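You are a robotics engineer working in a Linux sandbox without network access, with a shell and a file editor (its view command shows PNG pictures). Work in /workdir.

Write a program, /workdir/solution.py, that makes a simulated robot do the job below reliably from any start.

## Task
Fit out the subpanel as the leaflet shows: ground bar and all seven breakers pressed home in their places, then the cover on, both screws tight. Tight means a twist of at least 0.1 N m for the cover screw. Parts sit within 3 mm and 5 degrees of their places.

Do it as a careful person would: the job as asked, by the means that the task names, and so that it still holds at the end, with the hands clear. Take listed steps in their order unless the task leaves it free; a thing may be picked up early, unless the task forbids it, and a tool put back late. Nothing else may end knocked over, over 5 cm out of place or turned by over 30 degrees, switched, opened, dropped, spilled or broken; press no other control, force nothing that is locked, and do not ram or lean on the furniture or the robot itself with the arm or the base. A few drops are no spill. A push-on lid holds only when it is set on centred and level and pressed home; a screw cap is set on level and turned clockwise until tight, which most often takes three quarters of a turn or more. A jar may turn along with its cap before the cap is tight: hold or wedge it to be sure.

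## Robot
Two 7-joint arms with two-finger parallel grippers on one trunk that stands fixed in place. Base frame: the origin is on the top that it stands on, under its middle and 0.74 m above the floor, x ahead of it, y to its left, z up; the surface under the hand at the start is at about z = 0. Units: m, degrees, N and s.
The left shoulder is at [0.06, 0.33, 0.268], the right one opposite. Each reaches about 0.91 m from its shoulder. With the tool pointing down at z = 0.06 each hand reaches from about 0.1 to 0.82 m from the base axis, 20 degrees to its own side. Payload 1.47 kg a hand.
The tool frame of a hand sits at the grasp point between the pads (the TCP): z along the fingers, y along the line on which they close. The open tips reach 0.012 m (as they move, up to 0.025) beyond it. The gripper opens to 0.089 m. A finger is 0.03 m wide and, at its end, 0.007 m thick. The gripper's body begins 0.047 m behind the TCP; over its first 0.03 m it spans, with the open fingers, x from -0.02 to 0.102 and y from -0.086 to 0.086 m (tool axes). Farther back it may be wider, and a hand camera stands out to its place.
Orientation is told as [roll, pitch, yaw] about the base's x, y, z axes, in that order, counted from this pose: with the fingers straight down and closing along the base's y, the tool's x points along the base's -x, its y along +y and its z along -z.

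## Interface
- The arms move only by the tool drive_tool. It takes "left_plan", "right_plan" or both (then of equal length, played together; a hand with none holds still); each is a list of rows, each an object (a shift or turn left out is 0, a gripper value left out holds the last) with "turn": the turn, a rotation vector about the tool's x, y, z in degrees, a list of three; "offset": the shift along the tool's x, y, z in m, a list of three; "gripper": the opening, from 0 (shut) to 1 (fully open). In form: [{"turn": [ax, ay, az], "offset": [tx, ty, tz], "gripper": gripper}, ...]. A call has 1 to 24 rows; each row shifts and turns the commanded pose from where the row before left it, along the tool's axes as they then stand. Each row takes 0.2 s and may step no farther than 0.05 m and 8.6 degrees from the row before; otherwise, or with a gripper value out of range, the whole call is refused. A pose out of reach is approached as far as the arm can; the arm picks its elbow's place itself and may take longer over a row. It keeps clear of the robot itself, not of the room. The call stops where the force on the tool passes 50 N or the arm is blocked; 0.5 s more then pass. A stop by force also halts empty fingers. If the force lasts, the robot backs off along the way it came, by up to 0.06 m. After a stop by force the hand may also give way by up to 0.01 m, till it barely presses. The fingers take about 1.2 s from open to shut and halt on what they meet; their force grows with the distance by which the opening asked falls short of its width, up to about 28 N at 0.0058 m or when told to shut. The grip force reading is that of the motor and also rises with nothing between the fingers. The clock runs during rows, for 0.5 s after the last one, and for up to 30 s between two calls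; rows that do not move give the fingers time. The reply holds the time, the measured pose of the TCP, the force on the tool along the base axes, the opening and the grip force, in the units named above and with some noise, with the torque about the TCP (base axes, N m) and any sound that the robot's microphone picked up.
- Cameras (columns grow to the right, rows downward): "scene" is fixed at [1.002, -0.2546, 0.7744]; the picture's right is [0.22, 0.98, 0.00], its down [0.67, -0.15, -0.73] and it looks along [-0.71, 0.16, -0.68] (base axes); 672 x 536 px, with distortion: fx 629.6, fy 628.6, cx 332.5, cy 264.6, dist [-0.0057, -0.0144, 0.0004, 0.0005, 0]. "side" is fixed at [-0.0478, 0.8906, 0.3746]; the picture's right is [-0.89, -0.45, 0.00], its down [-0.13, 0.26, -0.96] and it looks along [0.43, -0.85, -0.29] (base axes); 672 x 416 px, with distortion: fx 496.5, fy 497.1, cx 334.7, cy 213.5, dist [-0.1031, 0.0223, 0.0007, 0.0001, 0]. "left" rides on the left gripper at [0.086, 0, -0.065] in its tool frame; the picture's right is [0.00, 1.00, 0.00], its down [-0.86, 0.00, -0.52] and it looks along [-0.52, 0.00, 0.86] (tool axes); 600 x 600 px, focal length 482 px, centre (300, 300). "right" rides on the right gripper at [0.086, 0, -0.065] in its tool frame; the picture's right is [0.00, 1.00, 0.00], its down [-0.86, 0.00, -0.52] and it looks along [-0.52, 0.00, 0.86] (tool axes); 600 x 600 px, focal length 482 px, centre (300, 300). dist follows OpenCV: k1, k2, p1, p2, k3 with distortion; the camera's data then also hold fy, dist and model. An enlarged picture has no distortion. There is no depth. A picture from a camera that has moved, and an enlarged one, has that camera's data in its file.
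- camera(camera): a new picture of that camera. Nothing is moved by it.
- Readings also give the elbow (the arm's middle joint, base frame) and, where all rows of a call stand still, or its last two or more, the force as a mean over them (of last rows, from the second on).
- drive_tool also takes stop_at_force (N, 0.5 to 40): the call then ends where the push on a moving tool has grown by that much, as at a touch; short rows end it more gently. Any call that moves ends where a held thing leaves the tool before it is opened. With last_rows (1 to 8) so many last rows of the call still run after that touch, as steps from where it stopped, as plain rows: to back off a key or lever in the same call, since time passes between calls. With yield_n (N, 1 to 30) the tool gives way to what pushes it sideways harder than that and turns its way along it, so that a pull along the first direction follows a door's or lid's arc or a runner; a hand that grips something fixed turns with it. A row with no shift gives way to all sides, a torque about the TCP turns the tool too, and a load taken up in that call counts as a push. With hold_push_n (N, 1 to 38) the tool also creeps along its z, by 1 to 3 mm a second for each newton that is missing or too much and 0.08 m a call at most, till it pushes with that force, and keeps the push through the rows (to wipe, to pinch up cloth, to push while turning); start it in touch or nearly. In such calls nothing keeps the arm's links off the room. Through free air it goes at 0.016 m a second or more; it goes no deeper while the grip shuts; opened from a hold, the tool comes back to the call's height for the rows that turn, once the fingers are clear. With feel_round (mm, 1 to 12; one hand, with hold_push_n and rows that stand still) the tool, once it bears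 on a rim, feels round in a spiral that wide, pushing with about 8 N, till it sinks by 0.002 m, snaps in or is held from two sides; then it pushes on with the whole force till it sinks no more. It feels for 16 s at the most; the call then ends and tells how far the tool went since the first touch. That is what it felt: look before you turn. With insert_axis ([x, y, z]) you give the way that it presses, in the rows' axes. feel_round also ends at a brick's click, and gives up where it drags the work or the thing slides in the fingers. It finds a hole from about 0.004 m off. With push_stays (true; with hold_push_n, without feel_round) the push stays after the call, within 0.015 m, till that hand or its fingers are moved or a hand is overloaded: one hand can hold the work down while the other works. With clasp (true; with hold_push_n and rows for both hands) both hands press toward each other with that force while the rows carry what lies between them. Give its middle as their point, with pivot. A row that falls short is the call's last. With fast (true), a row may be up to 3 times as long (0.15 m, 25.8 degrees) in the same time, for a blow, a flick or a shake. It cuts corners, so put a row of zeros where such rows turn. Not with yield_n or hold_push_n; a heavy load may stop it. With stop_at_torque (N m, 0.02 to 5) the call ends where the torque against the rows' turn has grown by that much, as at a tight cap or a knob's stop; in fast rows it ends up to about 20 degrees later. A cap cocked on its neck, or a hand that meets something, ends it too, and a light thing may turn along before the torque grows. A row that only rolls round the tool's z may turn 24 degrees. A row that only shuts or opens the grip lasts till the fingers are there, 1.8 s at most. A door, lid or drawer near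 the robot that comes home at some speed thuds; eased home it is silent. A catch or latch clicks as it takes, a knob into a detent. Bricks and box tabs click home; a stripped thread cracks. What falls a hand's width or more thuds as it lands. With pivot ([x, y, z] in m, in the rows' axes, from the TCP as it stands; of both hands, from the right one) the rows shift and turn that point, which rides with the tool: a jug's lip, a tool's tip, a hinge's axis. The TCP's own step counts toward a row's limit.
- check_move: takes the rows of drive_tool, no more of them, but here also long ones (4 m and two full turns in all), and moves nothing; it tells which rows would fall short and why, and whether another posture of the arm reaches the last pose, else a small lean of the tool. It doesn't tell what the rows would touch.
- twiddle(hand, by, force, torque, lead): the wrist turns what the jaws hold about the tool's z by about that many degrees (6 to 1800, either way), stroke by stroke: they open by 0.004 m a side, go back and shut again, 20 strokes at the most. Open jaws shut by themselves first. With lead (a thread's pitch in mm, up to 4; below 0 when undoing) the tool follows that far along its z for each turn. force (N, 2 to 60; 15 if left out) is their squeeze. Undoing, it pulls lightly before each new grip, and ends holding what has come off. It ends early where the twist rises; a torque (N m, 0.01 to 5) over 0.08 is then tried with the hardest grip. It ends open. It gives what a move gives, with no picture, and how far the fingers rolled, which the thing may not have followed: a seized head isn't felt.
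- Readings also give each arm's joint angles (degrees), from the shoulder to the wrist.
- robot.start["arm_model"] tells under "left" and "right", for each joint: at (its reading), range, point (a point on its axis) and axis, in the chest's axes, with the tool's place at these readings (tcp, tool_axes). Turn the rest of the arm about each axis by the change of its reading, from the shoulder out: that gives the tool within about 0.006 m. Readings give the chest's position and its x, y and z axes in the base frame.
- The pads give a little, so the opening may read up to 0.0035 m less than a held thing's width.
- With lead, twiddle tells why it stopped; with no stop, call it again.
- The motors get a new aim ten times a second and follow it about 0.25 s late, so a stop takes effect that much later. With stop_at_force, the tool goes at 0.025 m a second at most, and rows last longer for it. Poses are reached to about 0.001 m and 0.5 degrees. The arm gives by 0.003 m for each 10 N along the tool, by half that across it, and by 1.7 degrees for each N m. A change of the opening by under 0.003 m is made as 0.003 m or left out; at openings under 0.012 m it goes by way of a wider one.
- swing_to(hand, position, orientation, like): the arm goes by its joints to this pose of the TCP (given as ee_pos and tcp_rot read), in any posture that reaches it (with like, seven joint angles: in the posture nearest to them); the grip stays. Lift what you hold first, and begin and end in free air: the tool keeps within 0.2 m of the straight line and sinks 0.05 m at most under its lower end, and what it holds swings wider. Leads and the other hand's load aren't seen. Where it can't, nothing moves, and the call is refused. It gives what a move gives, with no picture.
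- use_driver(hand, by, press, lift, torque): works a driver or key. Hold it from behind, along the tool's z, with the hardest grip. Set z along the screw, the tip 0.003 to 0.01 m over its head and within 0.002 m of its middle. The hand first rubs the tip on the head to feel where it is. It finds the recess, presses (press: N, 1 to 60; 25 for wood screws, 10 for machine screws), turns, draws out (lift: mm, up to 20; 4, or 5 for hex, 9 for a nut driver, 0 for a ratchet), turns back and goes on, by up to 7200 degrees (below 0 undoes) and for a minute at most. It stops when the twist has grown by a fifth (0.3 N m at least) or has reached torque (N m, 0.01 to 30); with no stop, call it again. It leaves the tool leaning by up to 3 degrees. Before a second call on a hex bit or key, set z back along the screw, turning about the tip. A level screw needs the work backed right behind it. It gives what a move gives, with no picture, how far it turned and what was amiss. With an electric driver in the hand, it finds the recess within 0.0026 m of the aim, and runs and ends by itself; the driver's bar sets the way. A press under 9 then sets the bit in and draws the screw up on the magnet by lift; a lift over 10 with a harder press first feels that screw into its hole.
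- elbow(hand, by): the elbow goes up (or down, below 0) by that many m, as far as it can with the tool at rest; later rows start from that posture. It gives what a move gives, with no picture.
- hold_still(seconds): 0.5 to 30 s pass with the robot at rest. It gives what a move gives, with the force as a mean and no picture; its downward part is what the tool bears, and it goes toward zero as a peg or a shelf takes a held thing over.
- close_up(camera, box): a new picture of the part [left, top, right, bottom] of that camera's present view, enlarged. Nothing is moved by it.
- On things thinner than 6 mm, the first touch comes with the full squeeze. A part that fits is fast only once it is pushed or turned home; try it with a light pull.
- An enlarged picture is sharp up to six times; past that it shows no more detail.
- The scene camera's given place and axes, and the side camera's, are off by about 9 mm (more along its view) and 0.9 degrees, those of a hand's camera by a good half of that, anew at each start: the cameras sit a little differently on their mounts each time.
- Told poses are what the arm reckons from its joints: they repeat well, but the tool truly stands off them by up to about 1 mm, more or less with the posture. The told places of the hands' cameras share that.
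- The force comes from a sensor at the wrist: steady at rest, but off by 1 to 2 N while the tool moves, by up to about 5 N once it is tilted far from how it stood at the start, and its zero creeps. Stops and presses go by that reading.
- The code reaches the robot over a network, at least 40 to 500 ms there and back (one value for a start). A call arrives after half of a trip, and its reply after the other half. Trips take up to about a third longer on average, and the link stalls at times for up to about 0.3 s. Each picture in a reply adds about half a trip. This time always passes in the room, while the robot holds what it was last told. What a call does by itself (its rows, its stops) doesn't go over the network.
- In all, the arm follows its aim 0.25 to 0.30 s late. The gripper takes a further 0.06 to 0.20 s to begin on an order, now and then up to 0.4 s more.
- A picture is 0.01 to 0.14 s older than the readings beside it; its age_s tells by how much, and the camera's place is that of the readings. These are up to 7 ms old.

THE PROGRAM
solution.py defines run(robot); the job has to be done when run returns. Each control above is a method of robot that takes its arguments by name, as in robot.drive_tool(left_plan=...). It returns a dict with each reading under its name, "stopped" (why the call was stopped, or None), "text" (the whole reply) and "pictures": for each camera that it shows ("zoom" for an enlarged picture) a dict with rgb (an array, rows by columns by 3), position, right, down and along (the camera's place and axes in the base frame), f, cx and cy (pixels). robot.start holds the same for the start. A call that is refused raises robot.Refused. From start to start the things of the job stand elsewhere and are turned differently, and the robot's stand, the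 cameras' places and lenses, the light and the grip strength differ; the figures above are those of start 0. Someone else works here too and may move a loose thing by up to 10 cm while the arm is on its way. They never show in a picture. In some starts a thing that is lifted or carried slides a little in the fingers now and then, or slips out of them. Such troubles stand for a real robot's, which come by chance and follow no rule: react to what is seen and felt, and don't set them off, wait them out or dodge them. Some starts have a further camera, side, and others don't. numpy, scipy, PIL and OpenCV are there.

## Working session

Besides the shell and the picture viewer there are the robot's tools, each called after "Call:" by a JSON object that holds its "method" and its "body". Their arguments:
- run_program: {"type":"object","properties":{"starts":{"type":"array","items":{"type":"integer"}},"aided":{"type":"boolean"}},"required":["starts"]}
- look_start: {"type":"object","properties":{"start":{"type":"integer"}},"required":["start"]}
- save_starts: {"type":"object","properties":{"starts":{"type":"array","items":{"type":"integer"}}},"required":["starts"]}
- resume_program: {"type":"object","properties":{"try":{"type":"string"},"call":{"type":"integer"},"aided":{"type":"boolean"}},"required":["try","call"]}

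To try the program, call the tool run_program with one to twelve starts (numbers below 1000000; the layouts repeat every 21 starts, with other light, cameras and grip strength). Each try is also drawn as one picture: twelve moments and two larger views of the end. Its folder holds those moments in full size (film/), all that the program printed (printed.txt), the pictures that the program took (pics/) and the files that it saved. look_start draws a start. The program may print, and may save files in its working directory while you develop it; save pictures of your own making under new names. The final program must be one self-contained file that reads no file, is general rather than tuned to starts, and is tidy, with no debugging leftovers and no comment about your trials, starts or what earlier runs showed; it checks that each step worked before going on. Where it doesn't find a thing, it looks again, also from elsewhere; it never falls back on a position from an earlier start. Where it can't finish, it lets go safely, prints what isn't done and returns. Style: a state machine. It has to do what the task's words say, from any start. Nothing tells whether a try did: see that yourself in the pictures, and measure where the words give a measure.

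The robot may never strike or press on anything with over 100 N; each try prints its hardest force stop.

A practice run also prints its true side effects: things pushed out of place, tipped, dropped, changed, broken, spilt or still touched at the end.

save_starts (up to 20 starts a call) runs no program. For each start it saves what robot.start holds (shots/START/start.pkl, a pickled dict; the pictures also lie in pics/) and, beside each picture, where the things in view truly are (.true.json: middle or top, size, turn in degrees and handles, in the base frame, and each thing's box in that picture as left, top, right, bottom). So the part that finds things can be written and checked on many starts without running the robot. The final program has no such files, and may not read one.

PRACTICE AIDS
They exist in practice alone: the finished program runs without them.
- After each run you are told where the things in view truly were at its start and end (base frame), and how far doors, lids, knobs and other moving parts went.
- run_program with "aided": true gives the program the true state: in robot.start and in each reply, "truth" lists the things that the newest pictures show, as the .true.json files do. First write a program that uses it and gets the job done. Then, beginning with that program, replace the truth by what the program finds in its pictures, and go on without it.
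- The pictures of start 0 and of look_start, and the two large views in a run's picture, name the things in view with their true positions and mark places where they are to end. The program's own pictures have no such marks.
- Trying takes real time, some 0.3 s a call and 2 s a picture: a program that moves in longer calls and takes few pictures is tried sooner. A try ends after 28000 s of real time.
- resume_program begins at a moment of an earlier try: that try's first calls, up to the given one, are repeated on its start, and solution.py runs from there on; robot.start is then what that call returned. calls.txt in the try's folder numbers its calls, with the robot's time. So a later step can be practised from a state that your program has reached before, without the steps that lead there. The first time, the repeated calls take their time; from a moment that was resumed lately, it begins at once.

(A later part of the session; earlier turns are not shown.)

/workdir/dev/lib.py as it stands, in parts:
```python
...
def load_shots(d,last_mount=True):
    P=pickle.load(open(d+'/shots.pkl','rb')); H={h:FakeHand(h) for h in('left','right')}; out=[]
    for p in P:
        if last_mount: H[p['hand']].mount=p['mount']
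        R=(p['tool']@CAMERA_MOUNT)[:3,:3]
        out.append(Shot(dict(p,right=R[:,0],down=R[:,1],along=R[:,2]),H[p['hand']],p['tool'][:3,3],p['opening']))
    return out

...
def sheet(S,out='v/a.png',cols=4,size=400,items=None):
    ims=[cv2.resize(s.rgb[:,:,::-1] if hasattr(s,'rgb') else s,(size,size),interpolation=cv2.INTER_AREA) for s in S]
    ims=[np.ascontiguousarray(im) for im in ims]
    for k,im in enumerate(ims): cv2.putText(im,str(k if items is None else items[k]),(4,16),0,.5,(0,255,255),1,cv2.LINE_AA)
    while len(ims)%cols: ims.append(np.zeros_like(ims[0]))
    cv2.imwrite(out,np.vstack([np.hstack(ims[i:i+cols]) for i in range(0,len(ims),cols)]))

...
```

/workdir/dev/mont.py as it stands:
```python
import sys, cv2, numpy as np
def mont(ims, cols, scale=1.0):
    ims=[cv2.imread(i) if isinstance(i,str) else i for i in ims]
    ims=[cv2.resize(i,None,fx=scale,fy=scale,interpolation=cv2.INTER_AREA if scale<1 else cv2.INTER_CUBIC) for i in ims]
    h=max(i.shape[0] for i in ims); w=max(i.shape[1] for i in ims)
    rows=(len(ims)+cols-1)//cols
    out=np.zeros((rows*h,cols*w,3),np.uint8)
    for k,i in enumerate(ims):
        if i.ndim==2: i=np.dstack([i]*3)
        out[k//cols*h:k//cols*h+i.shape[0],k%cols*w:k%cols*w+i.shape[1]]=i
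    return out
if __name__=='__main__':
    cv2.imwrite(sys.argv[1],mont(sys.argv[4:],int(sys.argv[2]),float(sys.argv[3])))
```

```bash
cd /workdir && cat dev/src/50_hand.py dev/src/55_mover.py dev/lib.py dev/t_collect.py
```

```text
# ------------------------------------------------------------------------------------------------
# The robot's controls
# ------------------------------------------------------------------------------------------------

class Setback(Exception):
    """A step did not work as planned; the state machine looks again and tries anew."""


class Link:
    """Calls the robot and keeps its latest readings."""

    def __init__(self, robot):
        self.robot = robot
        self.readings = dict(robot.start)

    def call(self, control, **arguments):
        try:
            reply = getattr(self.robot, control)(**arguments)
        except self.robot.Refused as refusal:
            raise Setback(f"{control} was refused: {refusal}") from None
        if "time_s" in reply:
            self.readings = reply
        return reply


class Hand:
    """One arm with its gripper and camera."""

    def __init__(self, link, name):
        self.link, self.name = link, name
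        self.arm = Arm(name, link.robot.start)
        self.mount = CAMERA_MOUNT.copy()
        self.calibrated = False
        self.aim = None

    def reading(self, key):
        return np.array(self.link.readings[f"{self.name}_{key}"], float)

    @property
    def tool(self):
        return shift(*self.reading("ee_pos")) @ turn("xyz", self.reading("tcp_rot")) @ DOWN

    @property
    def q(self):
        return np.radians(self.reading("joint angles"))

    @property
    def opening(self):
        return float(self.reading("opening"))

    @property
    def commanded(self):
        """The pose from which the next rows count: the last aim, as long as the tool is near it."""
        tool = self.tool
        if self.aim is None or distance(self.aim, tool) > 3 * MM or angle_between(self.aim, tool) > 1.5:
            return tool
        return self.aim

    def drive(self, rows, **options):
        reply = self.link.call("drive_tool", **{f"{self.name}_plan": rows}, **options)
        if reply["stopped"] or "hold_push_n" in options or "yield_n" in options:
            self.aim = None
        return reply

    def rows_through(self, targets, step=0.03):
        rows, here = [], self.commanded
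        for target in targets:
            count = int(max(distance(here, target) / step, angle_between(here, target) / 7.5)) + 1
            poses = [between(here, target, k / count) for k in range(count + 1)]
            for a, b in zip(poses, poses[1:]):
                move = inverse(a) @ b
                spin = Rotation.from_matrix(move[:3, :3]).as_rotvec(degrees=True)
                rows.append({"offset": move[:3, 3].tolist(), "turn": spin.tolist()})
            here = target
        return rows

    def line(self, *targets, step=0.03, **options):
        """Move the tool straight through the targets. Gives the reason if the move was stopped."""
        rows = self.rows_through(targets, step)
        for first in range(0, len(rows), 24):
            stopped = self.drive(rows[first:first + 24], **options)["stopped"]
            if stopped:
                return stopped
        self.aim = targets[-1]
        return None

    def swing(self, q):
        """Go to a posture by the joints."""
        T = self.arm.layout(q[None])[0][0]
        angles = Rotation.from_matrix((T @ DOWN)[:3, :3]).as_euler("xyz", degrees=True)
        stopped = self.link.call("swing_to", hand=self.name, position=T[:3, 3].tolist(),
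                                 orientation=angles.tolist(), like=np.degrees(q).tolist())["stopped"]
        self.aim = None if stopped else T
        return stopped

    def grip(self, opening):
        return self.drive([{"gripper": float(np.clip(opening / OPEN, 0, 1))}])

    def rest(self, seconds=0.5):
        return self.link.call("hold_still", seconds=seconds)

    def look(self, at=None, span=None):
        """A picture; with `at` and `span` (m), enlarged round that place."""
        if at is not None:
            local = apply(inverse(self.tool @ self.mount), at)
            focal = self.link.robot.start["pictures"][self.name]["f"]
            half = float(np.clip(focal * span / 2 / local[2], 50, 300))
            middle = np.clip(300 + focal * local[:2] / local[2], half, 600 - half)
            box = np.round(np.r_[middle - half, middle + half]).astype(int).tolist()
            picture = self.link.call("close_up", camera=self.name, box=box)["pictures"]["zoom"]
        else:
            picture = self.link.call("camera", camera=self.name)["pictures"][self.name]
        return Shot(picture, self, self.reading("ee_pos"), self.opening)


# ------------------------------------------------------------------------------------------------
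# Free postures, and ways between them
# ------------------------------------------------------------------------------------------------

MARGIN = 0.03       # the gap kept from everything on the way


class Mover(Hand):
    """A hand that plans its own way past what stands on the bench and past its partner."""

    def __init__(self, link, name):
        super().__init__(link, name)
        self.world = self.partner = None
        self.load = self.grasp = None       # the thing held, and the tool's pose in its frame

    def links(self, q=None):
        centres, radius = self.arm.layout((self.q if q is None else q)[None])[1][0], self.arm.ball_radius
        return np.eye(4), np.stack([centres - 0.9 * radius[:, None], centres + 0.9 * radius[:, None]], 1)

    def body(self):
        held = [(self.tool @ inverse(self.grasp), self.load.shape.boxes)] if self.load else []
        return [self.links(), (self.tool, hand_boxes(self.opening)), *held]

    def clearance(self, q, room, opening=None, carried=None):
        """The least gap of each posture; `carried` is the shape of a load and the grasp on it."""
        T, balls = self.arm.layout(q)
        radius, boxes = self.arm.ball_radius, hand_boxes(self.opening if opening is None else opening)
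        own = np.einsum("nki,nij->nkj", balls[:, :6] - T[:, None, :3, 3], T[:, :3, :3])
        gaps = [room.gap_to_boxes(T, boxes), room.gap_to_points(balls[:, 3:]) - radius[3:],
                Solids([(np.eye(4), boxes[:-1])]).gap_to_points(own) - radius[:6] + 0.01]
        if carried:
            gaps.append(room.gap_to_boxes(T @ inverse(carried[1]), carried[0].boxes))
        return np.hstack(gaps).min(1)

    def postures(self, targets, room, gap, opening=None, carried=None, swivels=(0, 0.7, -0.7, 1.4, -1.4)):
        """For each target the easiest posture that keeps this gap, and its cost (infinite if none)."""
        targets = np.asarray(targets)
        every = np.tile(targets, (len(swivels), 1, 1))
        q, reached = self.arm.solve(every, np.vstack([self.arm.seeds(targets, swivel) for swivel in swivels]))
        cost = np.where(reached, self.arm.strain(q) + 0.08 * np.linalg.norm(q - self.q, axis=1), np.inf)
        usable = np.isfinite(cost)
        if usable.any():
            gaps = self.clearance(q[usable], room, opening, carried)
            cost[usable] += np.where(gaps < gap, np.inf, 20 * np.maximum(MARGIN - gaps, 0))
        cost = cost.reshape(len(swivels), -1)
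        best = cost.argmin(0), np.arange(len(targets))
        return q.reshape(len(swivels), -1, 7)[best], cost[best]

    def route(self, goal, room):
        """Postures to swing through: the shortest chain of free legs among some likely stops."""
        carried = self.load and (self.load.shape, self.grasp)
        ends = np.array([self.q, goal])
        tools = self.arm.layout(ends)[0]
        end_gaps = self.clearance(ends, room, carried=carried)

        def free(a, b):
            q = np.linspace(a, b, int(np.abs(a - b).max() / 0.05) + 3)
            away = np.linalg.norm(self.arm.layout(q)[0][:, None, :3, 3] - tools[:, :3, 3], axis=2)
            needed = np.minimum(end_gaps - 0.3 * np.abs(end_gaps) - 0.002 + 0.2 * away, MARGIN).min(1)
            return (self.clearance(q, room, carried=carried) >= needed).all()

        if free(*ends):
            return [goal]
        drawn_back = [move for T in tools for back in (0.06, 0.15) for move in (T @ shift(z=-back), raised(T, back))]
        stops = self.arm.solve(np.array(drawn_back), np.repeat(ends, 4, axis=0))[0]
        dice = np.random.default_rng(0)
        blends = ends[0] + dice.random((60, 1)) * (ends[1] - ends[0]) + dice.normal(0, 0.35, (60, 7))
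        stops = np.vstack([stops, np.clip(blends - (0, 0.4, 0, 0, 0, 0, 0), *(self.arm.limits.T * 0.95))])
        stops = stops[self.clearance(stops, room, carried=carried) > min(end_gaps.min(), MARGIN)]
        nodes = np.vstack([ends, stops])
        length = np.linalg.norm(nodes[:, None] - nodes, axis=2) + 0.5
        checked = set()
        while len(checked) < 250:
            before = dijkstra(length, indices=0, return_predecessors=True)[1]
            if before[1] < 0:
                break
            chain = [1]
            while chain[0] != 0:
                chain.insert(0, before[chain[0]])
            for leg in zip(chain, chain[1:]):
                if leg not in checked:
                    checked.add(leg)
                    if not free(*nodes[list(leg)]):
                        length[leg] = 0
                        break
            else:
                return list(nodes[chain[1:]])
        return None

    def swing_along(self, goal):
        """One leg, cut into pieces that swing_to takes as straight enough."""
        path = np.linspace(self.q, goal, 13)
        points = self.arm.layout(path)[0][:, :3, 3]
        bow = np.linalg.norm(points - np.linspace(points[0], points[-1], 13), axis=1).max()
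        if bow > 0.15 or min(points[0, 2], points[-1, 2]) - points[:, 2].min() > 0.035:
            self.swing_along(path[6])
            self.swing_along(goal)
        elif stopped := self.swing(goal):
            raise Setback(stopped)

    def travel(self, goal, meeting=False):
        """Go to a posture. Unless the hands are to meet, the partner makes way if it has to."""
        carried = self.load and (self.load.shape, self.grasp)
        partner = self.partner.body()
        crowded = self.clearance(goal[None], Solids(partner), carried=carried)[0] < (0.0 if meeting else MARGIN)
        chain = None if crowded else self.route(goal, Solids(self.world.obstacles() + partner))
        if chain is None and not meeting and not self.partner.parked():
            self.partner.park()
            chain = self.route(goal, Solids(self.world.obstacles() + self.partner.body()))
        if chain is None:
            raise Setback(f"the {self.name} arm finds no free way")
        for stop in chain:
            self.swing_along(stop)

    @property
    def parking(self):
        side = np.sign(self.arm.shoulder[1])
        return shift(0.3, side * 0.52, 0.34) @ turn("z", 180 + side * 35) @ DOWN

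    def parked(self):
        return distance(self.tool, self.parking) < 0.02

    def park(self):
        if not self.parked():
            self.travel(self.postures([self.parking], Solids(), 0.0)[0][0], meeting=True)

    def viewpoint(self, target, away, slants, yaws=range(0, 360, 30)):
        """The best posture, and its cost, from which the camera looks at the target unhindered.

        A slant is the camera's angle from the vertical; the first one listed is preferred.
        """
        choices = list(itertools.product(yaws, slants))
        cameras = np.array([shift(*target) @ turn("z", yaw) @ turn("y", CAMERA_LEAN - slant) @ DOWN
                            @ pose(CAMERA_MOUNT[:3, :3]) @ shift(z=-away) for yaw, slant in choices])
        q, cost = self.postures(cameras @ inverse(CAMERA_MOUNT), Solids(self.world.obstacles()), 0.6 * MARGIN)
        cost += [((slant - slants[0]) / 22) ** 2 for _, slant in choices]
        patch = target + 0.02 * np.array([(1, 0, 0), (-1, 0, 0), (0, 1, 0), (0, -1, 0)])
        blockers = Solids(self.world.blockers())
        cost += [2 * blockers.hide(patch, camera[:3, 3]).mean() for camera in cameras]
        return q[cost.argmin()], cost.min()


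"""dev loader: execs the source parts into one namespace"""
import glob,os,sys,pickle
sys.path.insert(0,'/workdir/dev')
for _f in sorted(glob.glob('/workdir/dev/src/*.py')):
    exec(compile(open(_f).read(),_f,'exec'))
from mont import mont
np.set_printoptions(suppress=True,linewidth=200,precision=2)
class FakeHand:
    def __init__(s,name): s.name=name; s.mount=CAMERA_MOUNT.copy()
def overlay(shot,items,scale=1.5,gamma=0.8,crop=None):
    im=cv2.resize((255*(shot.rgb[:,:,::-1]/255.)**gamma).astype(np.uint8),None,fx=scale,fy=scale,interpolation=cv2.INTER_CUBIC)
    for k,(shape,T) in enumerate(items):
        X=apply(T,shape.marks_from(apply(inverse(T),shot.camera[:3,3]))[:,:3]); ok=shot.sees(X,Solids([(T,shape.boxes)]),0)
        for u in shot.project(X[ok]): cv2.circle(im,tuple((u*scale*16-8).astype(int).tolist()),18,[(255,0,255),(255,255,0),(0,0,255)][k%3],-1,cv2.LINE_AA,4)
    return im
def wire(im,shot,T,boxes,scale=1.5,col=(0,255,0)):
    for b in boxes:
        u=shot.project(apply(T,corners_of(b)))*scale
        for i,j in itertools.combinations(range(8),2):
            if i^j in(1,2,4): cv2.line(im,tuple(u[i].astype(int).tolist()),tuple(u[j].astype(int).tolist()),col,1,cv2.LINE_AA)
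    return im
def pstr(T): return f"{T[:3,3]*1000} rpy{Rotation.from_matrix(T[:3,:3]).as_euler('xyz',degrees=True)}"
def view_pose(target,dist,yaw,tilt=0):
    C=shift(*target)@turn('z',yaw)@turn('y',31.05-tilt)@DOWN@pose(CAMERA_MOUNT[:3,:3])@shift(z=-dist)
    return C@inverse(CAMERA_MOUNT)
def best_q(h,T):
    out=[]
    for sw in(0,.5,-.5,1,-1,1.5,-1.5):
        q,ok=h.arm.solve(T[None],h.arm.seeds(T[None],sw))
        if ok[0]: out.append((h.arm.strain(q)[0]+0.02*np.abs(q[0]-h.q).sum(),q[0]))
    c,q=min(out,key=lambda a:a[0],default=(np.inf,None)); return q if np.isfinite(c) else None
def go(h,T):
    q=best_q(h,T)
    if q is None: print('NO POSTURE',pstr(T)); return False
    try: s=h.swing(q)
    except Setback as e: print(e); return False
    if s or np.abs(h.q-q).max()>0.3: print(h.name,'go',s,'dq',np.degrees(h.q-q),'q',np.degrees(h.q).round(0))
    return True
def brief(h,r,tag=''):
    extra=[l for l in r['text'].split('\n') if not l.startswith(('left_','right_','chest','time_s','left joints','right joints'))]
    print(tag,'t',r.get('time_s'),pstr(h.tool@DOWN),'F',h.reading('wrist_force'),'M',h.reading('torque'),'open',h.opening,h.reading('gripper_force'),extra)
SHOTS=[]
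_look=Hand.look
def _l(self,*a,**k):
    s=_look(self,*a,**k); SHOTS.append(dict(rgb=s.rgb,f=s.focal,cx=s.centre[0],cy=s.centre[1],tool=s.tool,opening=s.opening,hand=self.name,mount=self.mount.copy(),t=self.link.readings['time_s'])); return s
Hand.look=_l
def save_shots(): pickle.dump(SHOTS,open('shots.pkl','wb'))
def load_shots(d,last_mount=True):
    P=pickle.load(open(d+'/shots.pkl','rb')); H={h:FakeHand(h) for h in('left','right')}; out=[]
    for p in P:
        if last_mount: H[p['hand']].mount=p['mount']
        R=(p['tool']@CAMERA_MOUNT)[:3,:3]
        out.append(Shot(dict(p,right=R[:,0],down=R[:,1],along=R[:,2]),H[p['hand']],p['tool'][:3,3],p['opening']))
    return out

def calib_views(h,P,az):
    shots=[]
    for tg,d,yaw,tilt in [((0,0,0),.40,180,0),((0,-.07,0),.36,200,-10),((-.015,.06,0),.34,180,25),((0,0,0),.36,90,-5),((0,0,0),.34,-100,35)]:
        if go(h,view_pose(apply(P,tg),d,yaw+az,tilt)): shots.append(h.look())
    P,sh=calibrate(h,P,shots); print(pstr(P),sh,pstr(inverse(CAMERA_MOUNT)@h.mount)); return P
def best_fit(shape,cands,shots,**k):
    T,sh=max((fit(shape,T,shots,**k) for T in cands),key=lambda a:a[1]); print('fit',pstr(T),round(sh,2)); return T
def first_go(h,Ts):
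    c=[(h.arm.strain(q[None])[0],i) for i,q in enumerate(best_q(h,T) for T in Ts) if q is not None]
    i=min(c)[1]; go(h,Ts[i]); return i
def sheet(S,out='v/a.png',cols=4,size=400,items=None):
    ims=[cv2.resize(s.rgb[:,:,::-1] if hasattr(s,'rgb') else s,(size,size),interpolation=cv2.INTER_AREA) for s in S]
    ims=[np.ascontiguousarray(im) for im in ims]
    for k,im in enumerate(ims): cv2.putText(im,str(k if items is None else items[k]),(4,16),0,.5,(0,255,255),1,cv2.LINE_AA)
    while len(ims)%cols: ims.append(np.zeros_like(ims[0]))
    cv2.imwrite(out,np.vstack([np.hstack(ims[i:i+cols]) for i in range(0,len(ims),cols)]))

_swing=Hand.swing
def _sw(self,q):
    q0=self.q
    try: r=_swing(self,q)
    except Setback:
        path=np.linspace(q0,q,13); pts=self.arm.layout(path)[0][:,:3,3]
        print('REFUSED',self.name,np.degrees(q0).round(),'->',np.degrees(q).round(),'from',pts[0],'to',pts[-1],'bow',np.linalg.norm(pts-np.linspace(pts[0],pts[-1],13),axis=1).max().round(2),'zmin',pts[:,2].min().round(3)); raise
    if np.abs(self.q-q).max()>.45: print('swing',self.name,np.degrees(q-q0).round(),'off',np.degrees(self.q-q).round())
    return r
Hand.swing=_sw
import sys; sys.path.insert(0,'/workdir/dev')
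from lib import *
import time
def run(robot):
    try: main(robot)
    finally: save_shots(); pickle.dump(dict(truth=TRUTH,start={k:v for k,v in robot.start.items()},tags=TAGS),open('extra.pkl','wb'))
TRUTH={}; TAGS=[]
def main(robot):
    link=Link(robot); L=Mover(link,'left'); R=Mover(link,'right'); W=World([L.arm.shoulder,R.arm.shoulder]); L.world=R.world=W; L.partner=R; R.partner=L
    def note(ts):
        for t in ts: TRUTH[(t['name'],*t['centre'])]=t
    _c=link.call
    def call(c,**a):
        r=_c(c,**a); note(r.get('truth',[])); return r
    link.call=call; note(robot.start['truth'])
    def find(n): return [t for t in TRUTH.values() if t['name']==n]
    def view(target,away,slants,tag,hands=(L,R),zoom=None,**k):
        o=[(h.viewpoint(np.array(target,float),away,slants,**k),h) for h in hands]; (q,c),h=min(o,key=lambda a:a[0][1])
        if not np.isfinite(c): print('no view',tag,target); return None
        try: h.travel(q)
        except Setback as e: print(tag,target,e); return None
        TAGS.append((tag,tuple(target))); return h.look(*([] if zoom is None else [np.array(target),zoom]))
    import os; n=int(os.getcwd().split('start')[-1])%21
    py=-.06+{0:0,3:0,7:0,11:0,12:0,14:0,10:.1,13:.1,19:.2,1:.3,16:.3,20:.3,2:.4,6:.4,8:.4,9:.4}.get(n,.5)
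    W.panel=Thing('panel',shift(.345,py,0))
    for x,y in[(.17,-.36),(.5,-.36),(.5,-.12),(.17,-.12),(.17,.12),(.5,.12),(.5,.36),(.17,.36)]: view((x,py+y,0),.45,(0,15,-15,31,45),'survey',[L if py+y>0 else R])
    l=find('subpanel leaflet')[0]; W.leaflet=Thing('leaflet',shift(*l['centre'][:2])@turn('z',l['yaw']+90)@shift(x=-.0965)@turn('y',LEAFLET_LEAN))
    W.panel.T=shift(find('screw block')[0]['centre'][0]+.137,py,0); print(pstr(W.panel.T))
    print('survey t',link.readings['time_s'])
    for h in(R,L):
        if np.linalg.norm(W.panel.middle[:2]-h.arm.shoulder[:2])>.66: continue
        az=heading(W.panel.middle-h.arm.shoulder); shots=[]
        for tg,d,yaw,sl in [((0,0,0),.40,180,0),((0,-.07,0),.36,200,-10),((-.015,.06,0),.34,180,25),((0,0,0),.36,90,-5),((0,0,0),.34,-100,35)]:
            s=view(apply(W.panel.T,tg),d,(sl,sl+12,sl-12,sl+24),'calib',(h,),yaws=[az+yaw+a for a in(0,15,-15)])
            if s: shots.append(s)
        P,sh=calibrate(h,W.panel.T,shots); print(h.name,len(shots),pstr(P),round(sh,2),pstr(inverse(CAMERA_MOUNT)@h.mount)); h.calibrated=True
    ts=[t for t in TRUTH.values() if any(k in t['name'] for k in('breaker','cover','ground bar'))]
    for t in sorted(ts,key=lambda t:t['centre'][1]):
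        c=np.array(t['centre']); c[:2]+=np.random.default_rng(1).normal(0,.004,2)
        view(c,.36 if t['name']=='steel cover' else .2 if 'screw' in t['name'] else .23,(0,15,-15,31,45),t['name'],[L if c[1]>-.08 or not R.calibrated else R])
    L.park(); R.park(); print('t',link.readings['time_s'],'cpu',time.process_time())
```

Call:
{"method": "run_program", "body": {"starts": [12,13,14,15,16,17,18,19,20], "aided": true}}

```text
start 12: the program ran to its end; ended at 109 s after 65 calls; force stops 0; side effects: none; picture: runs/016_start12/film.png
truly, at the start (base frame, m): steel cover middle [0.268, -0.355, 0.011], turned 178.0 degrees; red double breaker middle [0.464, 0.146, 0.027], turned 125.0 degrees; yellow breaker middle [0.34, 0.335, 0.013], turned 165.0 degrees; yellow breaker middle [0.612, 0.241, 0.013], turned 56.0 degrees; blue breaker middle [0.305, 0.196, 0.013], turned -178.0 degrees; green breaker middle [0.091, 0.153, 0.013], turned 172.0 degrees; yellow breaker middle [0.199, 0.288, 0.013], turned -177.0 degrees; blue breaker middle [0.549, 0.365, 0.013], turned -15.0 degrees; ground bar middle [0.462, 0.29, 0.008], turned -95.0 degrees; cover screw middle [0.487, 0.044, 0.004], turned -177.0 degrees; cover screw middle [0.349, 0.133, 0.004], turned 113.0 degrees; subpanel leaflet middle [0.624, -0.06, 0.133], turned -90.0 degrees; charger plug middle [0.935, 0.037, 0.209], turned 0.0 degrees; screw block middle [0.208, 0.068, 0.007], turned -90.0 degrees
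truly, at the end (base frame, m): steel cover middle [0.268, -0.355, 0.011], turned 178.0 degrees; red double breaker middle [0.464, 0.146, 0.027], turned 125.0 degrees; yellow breaker middle [0.34, 0.335, 0.013], turned 165.0 degrees; yellow breaker middle [0.612, 0.241, 0.013], turned 56.0 degrees; blue breaker middle [0.305, 0.196, 0.013], turned -178.0 degrees; green breaker middle [0.091, 0.153, 0.013], turned 172.0 degrees; yellow breaker middle [0.199, 0.288, 0.013], turned -177.0 degrees; blue breaker middle [0.549, 0.365, 0.013], turned -15.0 degrees; ground bar middle [0.462, 0.29, 0.008], turned -95.0 degrees; cover screw middle [0.487, 0.044, 0.004], turned -177.0 degrees; cover screw middle [0.349, 0.133, 0.004], turned 113.0 degrees; blue handwheel middle [0.31, -0.537, 0.01], turned -90.0 degrees; red handwheel middle [0.24, -0.537, 0.01], turned -90.0 degrees; red handwheel middle [0.38, -0.537, 0.01], turned -90.0 degrees; bonnet nut middle [0.31, -0.607, 0.008], turned -90.0 degrees; bonnet nut middle [0.24, -0.607, 0.008], turned -90.0 degrees
swing right [ -2. -63.  -2.  17.  10.  54. -20.] off [-119.    6.    1.  -14.   -5.   60. -113.]
[345. -60.   0.] rpy[0. 0. 0.]
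survey t 32.5
right 5 [345.41 -60.11  -0.17] rpy[-0.   -0.09 -0.16] 0.98 [ 2.98 -2.04 -1.3 ] rpy[-0.14 -0.21  0.69]
left 5 [345.21 -60.13  -0.14] rpy[-0.05 -0.02  0.17] 0.97 [-6.29 -4.79 -2.77] rpy[-0.06  0.5  -0.22]
t 108.6 cpu 2.554132762

start 13: the program ran to its end; ended at 117 s after 64 calls; force stops 0; side effects: none; picture: runs/016_start13/film.png
truly, at the start (base frame, m): steel cover middle [0.275, -0.244, 0.011], turned 179.0 degrees; red double breaker middle [0.603, 0.334, 0.027], turned 0.0 degrees; yellow breaker middle [0.105, 0.183, 0.013], turned 37.0 degrees; yellow breaker middle [0.204, 0.386, 0.013], turned 129.0 degrees; blue breaker middle [0.448, 0.262, 0.013], turned 50.0 degrees; green breaker middle [0.463, 0.022, 0.013], turned -80.0 degrees; yellow breaker middle [0.335, 0.298, 0.013], turned 87.0 degrees; blue breaker middle [0.248, 0.26, 0.013], turned -51.0 degrees; ground bar middle [0.336, 0.413, 0.006], turned 173.0 degrees; cover screw middle [0.098, 0.037, 0.004], turned 177.0 degrees; cover screw middle [0.241, 0.068, 0.004], turned 144.0 degrees; subpanel leaflet middle [0.624, 0.04, 0.133], turned -90.0 degrees; subpanel screwdriver middle [0.195, -0.036, 0.015], turned -90.0 degrees; screw block middle [0.208, 0.168, 0.007], turned -90.0 degrees
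truly, at the end (base frame, m): steel cover middle [0.275, -0.244, 0.011], turned 179.0 degrees; red double breaker middle [0.603, 0.334, 0.027], turned 0.0 degrees; yellow breaker middle [0.105, 0.183, 0.013], turned 37.0 degrees; yellow breaker middle [0.204, 0.386, 0.013], turned 129.0 degrees; blue breaker middle [0.448, 0.262, 0.013], turned 50.0 degrees; green breaker middle [0.463, 0.022, 0.013], turned -80.0 degrees; yellow breaker middle [0.335, 0.298, 0.013], turned 87.0 degrees; blue breaker middle [0.248, 0.26, 0.013], turned -51.0 degrees; ground bar middle [0.336, 0.413, 0.006], turned 173.0 degrees; cover screw middle [0.098, 0.037, 0.004], turned 177.0 degrees; cover screw middle [0.241, 0.068, 0.004], turned 144.0 degrees; valve cartridge middle [0.315, -0.582, 0.028], turned -90.0 degrees; valve cartridge middle [0.255, -0.582, 0.028], turned -90.0 degrees; bonnet nut middle [0.31, -0.507, 0.008], turned -90.0 degrees; valve cartridge middle [0.375, -0.582, 0.028], turned -90.0 degrees; blue handwheel middle [0.31, -0.437, 0.01], turned -90.0 degrees
[345.  40.   0.] rpy[0. 0. 0.]
survey t 27.2
right 5 [344.67  40.03   0.44] rpy[-0.02 -0.03 -0.21] 0.97 [ 2.77 -0.01 -1.62] rpy[ 0.03 -0.21  0.19]
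left 5 [344.88  39.91  -0.33] rpy[-0.02 -0.02 -0.06] 0.98 [-5.19 -4.1   5.21] rpy[ 0.6  -0.2   0.47]
t 116.9 cpu 2.229729461

start 14: the program ran to its end; ended at 94 s after 63 calls; force stops 0; side effects: none; picture: runs/016_start14/film.png
truly, at the start (base frame, m): steel cover middle [0.436, -0.387, 0.011], turned 0.0 degrees; red double breaker middle [0.469, 0.221, 0.027], turned 12.0 degrees; yellow breaker middle [0.1, -0.106, 0.013], turned -41.0 degrees; yellow breaker middle [0.033, 0.16, 0.013], turned -160.0 degrees; blue breaker middle [0.108, 0.052, 0.013], turned 128.0 degrees; green breaker middle [0.377, 0.319, 0.013], turned -77.0 degrees; yellow breaker middle [0.578, 0.242, 0.013], turned -87.0 degrees; blue breaker middle [0.342, 0.167, 0.013], turned 11.0 degrees; ground bar middle [0.205, 0.322, 0.006], turned -29.0 degrees; cover screw middle [0.279, 0.282, 0.004], turned -164.0 degrees; cover screw middle [0.233, 0.216, 0.004], turned -173.0 degrees; subpanel leaflet middle [0.592, -0.051, 0.133], turned -96.0 degrees; subpanel screwdriver middle [0.215, -0.147, 0.015], turned -84.0 degrees; screw block middle [0.208, 0.068, 0.007], turned -90.0 degrees
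truly, at the end (base frame, m): steel cover middle [0.436, -0.387, 0.011], turned 0.0 degrees; red double breaker middle [0.469, 0.221, 0.027], turned 12.0 degrees; yellow breaker middle [0.1, -0.106, 0.013], turned -41.0 degrees; yellow breaker middle [0.033, 0.16, 0.013], turned -160.0 degrees; blue breaker middle [0.108, 0.052, 0.013], turned 128.0 degrees; green breaker middle [0.377, 0.319, 0.013], turned -77.0 degrees; yellow breaker middle [0.578, 0.242, 0.013], turned -87.0 degrees; blue breaker middle [0.342, 0.167, 0.013], turned 11.0 degrees; ground bar middle [0.205, 0.322, 0.006], turned -29.0 degrees; cover screw middle [0.279, 0.282, 0.004], turned -164.0 degrees; cover screw middle [0.233, 0.216, 0.004], turned -173.0 degrees; blue handwheel middle [0.31, -0.537, 0.01], turned -90.0 degrees; red handwheel middle [0.24, -0.537, 0.01], turned -90.0 degrees; red handwheel middle [0.38, -0.537, 0.01], turned -90.0 degrees; bonnet nut middle [0.31, -0.607, 0.008], turned -90.0 degrees; bonnet nut middle [0.24, -0.607, 0.008], turned -90.0 degrees
swing right [ -3. -63.  -2.  16.  10.  54. -20.] off [  -4.   36.    0.  -13. -178. -178.  168.]
[345. -60.   0.] rpy[0. 0. 0.]
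survey t 23.5
right 5 [345.22 -60.16  -0.17] rpy[ 0.01 -0.06 -0.04] 0.98 [-4.88 -3.28  1.68] rpy[-0.01  0.4  -0.53]
left 5 [344.27 -60.06  -0.32] rpy[-0.04 -0.01 -0.07] 0.99 [2.32 5.31 1.57] rpy[ 0.23 -0.43  0.05]
t 94.2 cpu 2.301622304

start 15: the program ran to its end; ended at 84 s after 55 calls; force stops 0; side effects: none; picture: runs/016_start15/film.png
truly, at the start (base frame, m): steel cover middle [0.272, 0.132, 0.011], turned -10.0 degrees; red double breaker middle [0.644, 0.8, 0.027], turned 168.0 degrees; yellow breaker middle [0.384, 0.843, 0.013], turned 8.0 degrees; yellow breaker middle [0.214, 0.668, 0.013], turned 151.0 degrees; blue breaker middle [0.129, 0.808, 0.013], turned 98.0 degrees; green breaker middle [0.326, 0.665, 0.013], turned 105.0 degrees; yellow breaker middle [0.243, 0.804, 0.013], turned 77.0 degrees; blue breaker middle [0.113, 0.459, 0.013], turned 104.0 degrees; ground bar middle [0.432, 0.692, 0.006], turned -84.0 degrees; cover screw middle [0.322, 0.782, 0.004], turned 41.0 degrees; red handwheel middle [0.38, -0.037, 0.01], turned -90.0 degrees; blue handwheel middle [0.45, -0.037, 0.01], turned -90.0 degrees; blue handwheel middle [0.31, -0.037, 0.01], turned -90.0 degrees; red handwheel middle [0.24, -0.037, 0.01], turned -90.0 degrees; bonnet nut middle [0.38, -0.107, 0.008], turned -90.0 degrees; bonnet nut middle [0.45, -0.107, 0.008], turned -90.0 degrees
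truly, at the end (base frame, m): steel cover middle [0.272, 0.132, 0.011], turned -10.0 degrees; red double breaker middle [0.644, 0.8, 0.027], turned 168.0 degrees; yellow breaker middle [0.384, 0.843, 0.013], turned 8.0 degrees; yellow breaker middle [0.214, 0.668, 0.013], turned 151.0 degrees; blue breaker middle [0.129, 0.808, 0.013], turned 98.0 degrees; green breaker middle [0.326, 0.665, 0.013], turned 105.0 degrees; yellow breaker middle [0.243, 0.804, 0.013], turned 77.0 degrees; blue breaker middle [0.113, 0.459, 0.013], turned 104.0 degrees; ground bar middle [0.432, 0.692, 0.006], turned -84.0 degrees; cover screw middle [0.322, 0.782, 0.004], turned 41.0 degrees; water manifold middle [0.331, -0.44, 0.039], turned -90.0 degrees; screw block middle [0.208, 0.568, 0.007], turned -90.0 degrees; subpanel screwdriver middle [0.22, 0.366, 0.015], turned -88.0 degrees; subpanel leaflet middle [0.587, 0.452, 0.133], turned -89.0 degrees; manifold leaflet middle [0.614, -0.44, 0.133], turned -90.0 degrees; gauge block middle [0.315, -0.79, 0.008], turned -90.0 degrees
swing left [-20. -27. -22.  -4. -26. -20. -40.] off [ -11.   28.    2.  -21.  184. -187. -183.]
swing left [ 10. -15.  -3.  24. -93.  87.  68.] off [ 46.   3.  -6. -13.  24. -37. -47.]
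[345. 440.   0.] rpy[0. 0. 0.]
survey t 36.4
left 5 [344.12 440.14   0.1 ] rpy[-0.02 -0.03 -0.04] 0.98 [ 0.04 -0.75  4.66] rpy[-0.26 -0.02 -0.04]
t 84.4 cpu 2.13053242

start 16: the program ran to its end; ended at 100 s after 62 calls; force stops 0; side effects: none; picture: runs/016_start16/film.png
truly, at the start (base frame, m): steel cover middle [0.368, -0.087, 0.011], turned 4.0 degrees; red double breaker middle [0.052, 0.439, 0.027], turned 71.0 degrees; yellow breaker middle [0.159, 0.53, 0.013], turned -19.0 degrees; yellow breaker middle [0.397, 0.512, 0.013], turned -156.0 degrees; blue breaker middle [0.283, 0.637, 0.013], turned -17.0 degrees; green breaker middle [0.294, 0.516, 0.013], turned -166.0 degrees; yellow breaker middle [0.07, 0.651, 0.013], turned -78.0 degrees; blue breaker middle [0.223, 0.41, 0.013], turned -29.0 degrees; ground bar middle [0.526, 0.622, 0.006], turned 149.0 degrees; cover screw middle [0.408, 0.33, 0.004], turned 175.0 degrees; cover screw middle [0.145, 0.238, 0.004], turned 159.0 degrees; subpanel leaflet middle [0.574, 0.24, 0.133], turned -90.0 degrees; subpanel screwdriver middle [0.159, 0.099, 0.015], turned -83.0 degrees; blue handwheel middle [0.4, -0.237, 0.01], turned -90.0 degrees; red handwheel middle [0.33, -0.237, 0.01], turned -90.0 degrees; blue handwheel middle [0.26, -0.237, 0.01], turned -90.0 degrees
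truly, at the end (base frame, m): steel cover middle [0.368, -0.087, 0.011], turned 4.0 degrees; red double breaker middle [0.052, 0.439, 0.027], turned 71.0 degrees; yellow breaker middle [0.159, 0.53, 0.013], turned -19.0 degrees; yellow breaker middle [0.397, 0.512, 0.013], turned -156.0 degrees; blue breaker middle [0.283, 0.637, 0.013], turned -17.0 degrees; green breaker middle [0.294, 0.516, 0.013], turned -166.0 degrees; yellow breaker middle [0.07, 0.651, 0.013], turned -78.0 degrees; blue breaker middle [0.223, 0.41, 0.013], turned -29.0 degrees; ground bar middle [0.526, 0.622, 0.006], turned 149.0 degrees; cover screw middle [0.408, 0.33, 0.004], turned 175.0 degrees; cover screw middle [0.145, 0.238, 0.004], turned 159.0 degrees; water manifold middle [0.281, -0.64, 0.039], turned -90.0 degrees; valve cartridge middle [0.325, -0.382, 0.028], turned -90.0 degrees; valve cartridge middle [0.265, -0.382, 0.028], turned -90.0 degrees; valve cartridge middle [0.385, -0.382, 0.028], turned -90.0 degrees; valve cartridge middle [0.205, -0.382, 0.028], turned -90.0 degrees
swing left [-26. -12. -24. -16. -20.  -3. -53.] off [-49.  23.   0.  -0.  45.  -0. -44.]
[295. 240.   0.] rpy[0. 0. 0.]
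survey t 27.7
right 5 [295.67 240.77  -0.03] rpy[ 0.05 -0.03 -0.59] 0.98 [ 6.21 -3.8   2.7 ] rpy[-0.27 -0.08  1.2 ]
left 5 [294.8  240.52   0.22] rpy[ 0.01 -0.02  0.02] 0.96 [4.35 0.94 2.14] rpy[-0.24 -0.16 -0.52]
no view cover screw [0.15 0.24 0.  ]
t 99.4 cpu 2.419077752

start 17: the program ran to its end; ended at 69 s after 51 calls; force stops 0; side effects: none; picture: runs/016_start17/film.png
truly, at the start (base frame, m): steel cover middle [0.339, 0.119, 0.011], turned 171.0 degrees; red double breaker middle [0.51, 0.697, 0.027], turned -174.0 degrees; yellow breaker middle [0.132, 0.767, 0.013], turned -12.0 degrees; yellow breaker middle [0.367, 0.792, 0.013], turned 59.0 degrees; blue breaker middle [0.339, 0.673, 0.013], turned 168.0 degrees; green breaker middle [0.248, 0.83, 0.013], turned 32.0 degrees; yellow breaker middle [0.234, 0.686, 0.013], turned 38.0 degrees; blue breaker middle [0.447, 0.602, 0.013], turned -80.0 degrees; ground bar middle [0.545, 0.824, 0.006], turned 116.0 degrees; cover screw middle [0.236, 0.611, 0.004], turned 115.0 degrees; cover screw middle [0.062, 0.636, 0.004], turned 104.0 degrees; blue handwheel middle [0.45, -0.037, 0.01], turned -90.0 degrees; red handwheel middle [0.38, -0.037, 0.01], turned -90.0 degrees; bonnet nut middle [0.45, -0.107, 0.008], turned -90.0 degrees; blue handwheel middle [0.31, -0.037, 0.01], turned -90.0 degrees; bonnet nut middle [0.38, -0.107, 0.008], turned -90.0 degrees
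truly, at the end (base frame, m): steel cover middle [0.339, 0.119, 0.011], turned 171.0 degrees; red double breaker middle [0.51, 0.697, 0.027], turned -174.0 degrees; yellow breaker middle [0.132, 0.767, 0.013], turned -12.0 degrees; yellow breaker middle [0.367, 0.792, 0.013], turned 59.0 degrees; blue breaker middle [0.339, 0.673, 0.013], turned 168.0 degrees; green breaker middle [0.248, 0.83, 0.013], turned 32.0 degrees; yellow breaker middle [0.234, 0.686, 0.013], turned 38.0 degrees; blue breaker middle [0.447, 0.602, 0.013], turned -80.0 degrees; ground bar middle [0.545, 0.824, 0.006], turned 116.0 degrees; cover screw middle [0.236, 0.611, 0.004], turned 115.0 degrees; cover screw middle [0.062, 0.636, 0.004], turned 104.0 degrees; water manifold middle [0.331, -0.44, 0.039], turned -90.0 degrees; screw block middle [0.208, 0.568, 0.007], turned -90.0 degrees; subpanel screwdriver middle [0.147, 0.451, 0.015], turned -92.0 degrees; manifold leaflet middle [0.614, -0.44, 0.133], turned -90.0 degrees; subpanel leaflet middle [0.615, 0.422, 0.133], turned -89.0 degrees
REFUSED left [-18. -44.  25. 130.   1. 118. 146.] -> [-38. -71.   4. 125. -25.  98. 106.] from [0.2  0.3  0.35] to [0.11 0.49 0.52] bow 0.05 zmin 0.35
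survey (0.17, 0.56, 0) swing_to was refused: it found no way there; nothing moved
[345. 440.   0.] rpy[0. 0. 0.]
survey t 26.9
left 5 [344.56 439.9   -0.09] rpy[ 0.02 -0.04  0.1 ] 0.98 [ 2.16 -6.2  -1.12] rpy[ 0.28 -0.15 -0.36]
t 69.3 cpu 1.91759239

start 18: the program ran to its end; ended at 79 s after 50 calls; force stops 0; side effects: none; picture: runs/016_start18/film.png
truly, at the start (base frame, m): steel cover middle [0.252, 0.115, 0.011], turned 9.0 degrees; red double breaker middle [0.48, 0.821, 0.027], turned -67.0 degrees; yellow breaker middle [0.316, 0.842, 0.013], turned 173.0 degrees; yellow breaker middle [0.449, 0.676, 0.013], turned 79.0 degrees; blue breaker middle [0.133, 0.732, 0.013], turned 23.0 degrees; green breaker middle [0.275, 0.718, 0.013], turned 139.0 degrees; yellow breaker middle [0.198, 0.859, 0.013], turned -40.0 degrees; blue breaker middle [0.464, 0.539, 0.013], turned 4.0 degrees; ground bar middle [0.319, 0.614, 0.006], turned 25.0 degrees; cover screw middle [0.194, 0.652, 0.004], turned -29.0 degrees; cover screw middle [0.146, 0.57, 0.004], turned 28.0 degrees; red handwheel middle [0.38, -0.037, 0.01], turned -90.0 degrees; blue handwheel middle [0.45, -0.037, 0.01], turned -90.0 degrees; blue handwheel middle [0.31, -0.037, 0.01], turned -90.0 degrees; screw block middle [0.208, 0.568, 0.007], turned -90.0 degrees; bonnet nut middle [0.38, -0.107, 0.008], turned -90.0 degrees
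truly, at the end (base frame, m): steel cover middle [0.252, 0.115, 0.011], turned 9.0 degrees; red double breaker middle [0.48, 0.821, 0.027], turned -67.0 degrees; yellow breaker middle [0.316, 0.842, 0.013], turned 173.0 degrees; yellow breaker middle [0.449, 0.676, 0.013], turned 79.0 degrees; blue breaker middle [0.133, 0.732, 0.013], turned 23.0 degrees; green breaker middle [0.275, 0.718, 0.013], turned 139.0 degrees; yellow breaker middle [0.198, 0.859, 0.013], turned -40.0 degrees; blue breaker middle [0.464, 0.539, 0.013], turned 4.0 degrees; ground bar middle [0.319, 0.614, 0.006], turned 25.0 degrees; cover screw middle [0.194, 0.652, 0.004], turned -29.0 degrees; cover screw middle [0.146, 0.57, 0.004], turned 28.0 degrees; water manifold middle [0.331, -0.44, 0.039], turned -90.0 degrees; screw block middle [0.208, 0.568, 0.007], turned -90.0 degrees; subpanel screwdriver middle [0.176, 0.396, 0.015], turned -111.0 degrees; manifold leaflet middle [0.614, -0.44, 0.133], turned -90.0 degrees; subpanel leaflet middle [0.624, 0.44, 0.133], turned -90.0 degrees
REFUSED left [-18. -44.  25. 130.   1. 118. 146.] -> [-38. -71.   3. 125. -25.  98. 106.] from [0.2  0.3  0.35] to [0.11 0.49 0.52] bow 0.05 zmin 0.35
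survey (0.17, 0.56, 0) swing_to was refused: it found no way there; nothing moved
[345. 440.   0.] rpy[0. 0. 0.]
survey t 29.9
left 5 [345.02 440.07  -0.41] rpy[ 0.02 -0.05  0.09] 0.99 [-1.67  4.93  4.81] rpy[ 0.27  0.1  -0.07]
t 79.3 cpu 2.152217844

start 19: the program ran to its end; ended at 112 s after 64 calls; force stops 0; side effects: none; picture: runs/016_start19/film.png
truly, at the start (base frame, m): steel cover middle [0.299, -0.176, 0.011], turned -4.0 degrees; red double breaker middle [0.463, 0.225, 0.027], turned 93.0 degrees; yellow breaker middle [0.398, 0.58, 0.013], turned -171.0 degrees; yellow breaker middle [0.29, 0.383, 0.013], turned 139.0 degrees; blue breaker middle [0.407, 0.401, 0.013], turned 65.0 degrees; green breaker middle [0.126, 0.461, 0.013], turned 142.0 degrees; yellow breaker middle [0.276, 0.567, 0.013], turned 132.0 degrees; blue breaker middle [0.582, 0.502, 0.013], turned 132.0 degrees; ground bar middle [0.486, 0.532, 0.006], turned -98.0 degrees; cover screw middle [0.432, 0.318, 0.004], turned -1.0 degrees; cover screw middle [0.167, 0.55, 0.004], turned 48.0 degrees; subpanel leaflet middle [0.62, 0.129, 0.133], turned -90.0 degrees; subpanel screwdriver middle [0.178, 0.099, 0.015], turned -102.0 degrees; screw block middle [0.208, 0.268, 0.007], turned -90.0 degrees
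truly, at the end (base frame, m): steel cover middle [0.299, -0.176, 0.011], turned -4.0 degrees; red double breaker middle [0.463, 0.225, 0.027], turned 93.0 degrees; yellow breaker middle [0.398, 0.58, 0.013], turned -171.0 degrees; yellow breaker middle [0.29, 0.383, 0.013], turned 139.0 degrees; blue breaker middle [0.407, 0.401, 0.013], turned 65.0 degrees; green breaker middle [0.126, 0.461, 0.013], turned 142.0 degrees; yellow breaker middle [0.276, 0.567, 0.013], turned 132.0 degrees; blue breaker middle [0.582, 0.502, 0.013], turned 132.0 degrees; ground bar middle [0.486, 0.532, 0.006], turned -98.0 degrees; cover screw middle [0.432, 0.318, 0.004], turned -1.0 degrees; cover screw middle [0.167, 0.55, 0.004], turned 48.0 degrees; valve cartridge middle [0.315, -0.482, 0.028], turned -90.0 degrees; valve cartridge middle [0.255, -0.482, 0.028], turned -90.0 degrees; valve cartridge middle [0.375, -0.482, 0.028], turned -90.0 degrees; cartridge block middle [0.345, -0.482, 0.007], turned -90.0 degrees; valve cartridge middle [0.435, -0.482, 0.028], turned -90.0 degrees
[345. 140.   0.] rpy[0. 0. 0.]
survey t 29.0
right 5 [345.28 140.79   0.08] rpy[-0.02 -0.07  0.13] 0.98 [ 1.5   1.79 -0.46] rpy[-0.39  0.01 -0.1 ]
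left 5 [344.88 140.12  -0.28] rpy[ 0.01 -0.03 -0.25] 0.96 [-3.11 -1.42  2.62] rpy[-0.04 -0.31  0.16]
t 112.1 cpu 2.288014057

start 20: the program ran to its end; ended at 100 s after 64 calls; force stops 0; side effects: none; picture: runs/016_start20/film.png
truly, at the start (base frame, m): steel cover middle [0.305, -0.048, 0.011], turned 177.0 degrees; red double breaker middle [0.282, 0.65, 0.027], turned -79.0 degrees; yellow breaker middle [0.309, 0.552, 0.013], turned 1.0 degrees; yellow breaker middle [0.473, 0.417, 0.013], turned -107.0 degrees; blue breaker middle [0.322, 0.422, 0.013], turned 7.0 degrees; green breaker middle [0.402, 0.529, 0.013], turned -81.0 degrees; yellow breaker middle [0.372, 0.647, 0.013], turned -102.0 degrees; blue breaker middle [0.108, 0.544, 0.013], turned -47.0 degrees; ground bar middle [0.542, 0.648, 0.006], turned -29.0 degrees; cover screw middle [0.212, 0.538, 0.004], turned 83.0 degrees; cover screw middle [0.241, 0.489, 0.004], turned 159.0 degrees; subpanel leaflet middle [0.624, 0.24, 0.133], turned -90.0 degrees; rubber mallet middle [0.81, -0.22, 0.169], turned 90.0 degrees; blue handwheel middle [0.45, -0.237, 0.01], turned -90.0 degrees; red handwheel middle [0.38, -0.237, 0.01], turned -90.0 degrees
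truly, at the end (base frame, m): steel cover middle [0.305, -0.048, 0.011], turned 177.0 degrees; red double breaker middle [0.282, 0.65, 0.027], turned -79.0 degrees; yellow breaker middle [0.309, 0.552, 0.013], turned 1.0 degrees; yellow breaker middle [0.473, 0.417, 0.013], turned -107.0 degrees; blue breaker middle [0.322, 0.422, 0.013], turned 7.0 degrees; green breaker middle [0.402, 0.529, 0.013], turned -81.0 degrees; yellow breaker middle [0.372, 0.647, 0.013], turned -102.0 degrees; blue breaker middle [0.108, 0.544, 0.013], turned -47.0 degrees; ground bar middle [0.542, 0.648, 0.006], turned -29.0 degrees; cover screw middle [0.212, 0.538, 0.004], turned 83.0 degrees; cover screw middle [0.241, 0.489, 0.004], turned 159.0 degrees; water manifold middle [0.331, -0.64, 0.039], turned -90.0 degrees; valve cartridge middle [0.315, -0.382, 0.028], turned -90.0 degrees; valve cartridge middle [0.255, -0.382, 0.028], turned -90.0 degrees; valve cartridge middle [0.375, -0.382, 0.028], turned -90.0 degrees; cartridge block middle [0.345, -0.382, 0.007], turned -90.0 degrees
swing left [-25. -12. -24. -16. -20.  -3. -53.] off [-49.  23.  -0.  -0.  46.  -0. -44.]
[345. 240.   0.] rpy[0. 0. 0.]
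survey t 27.8
right 5 [346.   239.62   0.18] rpy[-0.01 -0.01 -0.07] 0.99 [-0.67  3.41 -0.28] rpy[ 0.16 -0.13 -0.69]
left 5 [344.92 239.87   0.02] rpy[-0.04 -0.06 -0.2 ] 0.96 [-2.58  4.35 -2.14] rpy[-0.08  0.25 -0.19]
t 100.2 cpu 2.112129871
```

```bash
cd /workdir && cat > dev/data.py <<'E'
import sys; sys.path.insert(0,'/workdir/dev')
from lib import *
def rundir(n): return f'/workdir/runs/015_start{n}' if n<12 else f'/workdir/runs/016_start{n}'
def load(n):
    d=rundir(n); S=load_shots(d); X=pickle.load(open(d+'/extra.pkl','rb')); return S,X
E
python -c "
import sys; sys.path.insert(0,'dev')
from data import *
S,X=load(13); print(len(S),[t[0] for t in X['tags']]); sheet(S[:8],cols=4,size=450)
print(list(X['truth'].values())[:3])
"
```

```text
29 ['survey', 'survey', 'survey', 'survey', 'survey', 'survey', 'survey', 'survey', 'calib', 'calib', 'calib', 'calib', 'calib', 'calib', 'calib', 'calib', 'calib', 'calib', 'steel cover', 'green breaker', 'cover screw', 'cover screw', 'yellow breaker', 'blue breaker', 'blue breaker', 'yellow breaker', 'red double breaker', 'yellow breaker', 'ground bar']
[{'name': 'steel cover', 'centre': [0.275, -0.244, 0.011], 'size': [0.278, 0.172, 0.022], 'yaw': 179.0, 'tilt': 0, 'foot_top_z': [0.0, 0.022]}, {'name': 'red double breaker', 'centre': [0.603, 0.334, 0.027], 'size': [0.053, 0.074, 0.07], 'yaw': 0.0, 'tilt': 90, 'foot_top_z': [0.0, 0.053]}, {'name': 'yellow breaker', 'centre': [0.105, 0.183, 0.013], 'size': [0.025, 0.074, 0.07], 'yaw': 37.0, 'tilt': 90, 'foot_top_z': [0.0, 0.025]}]
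```

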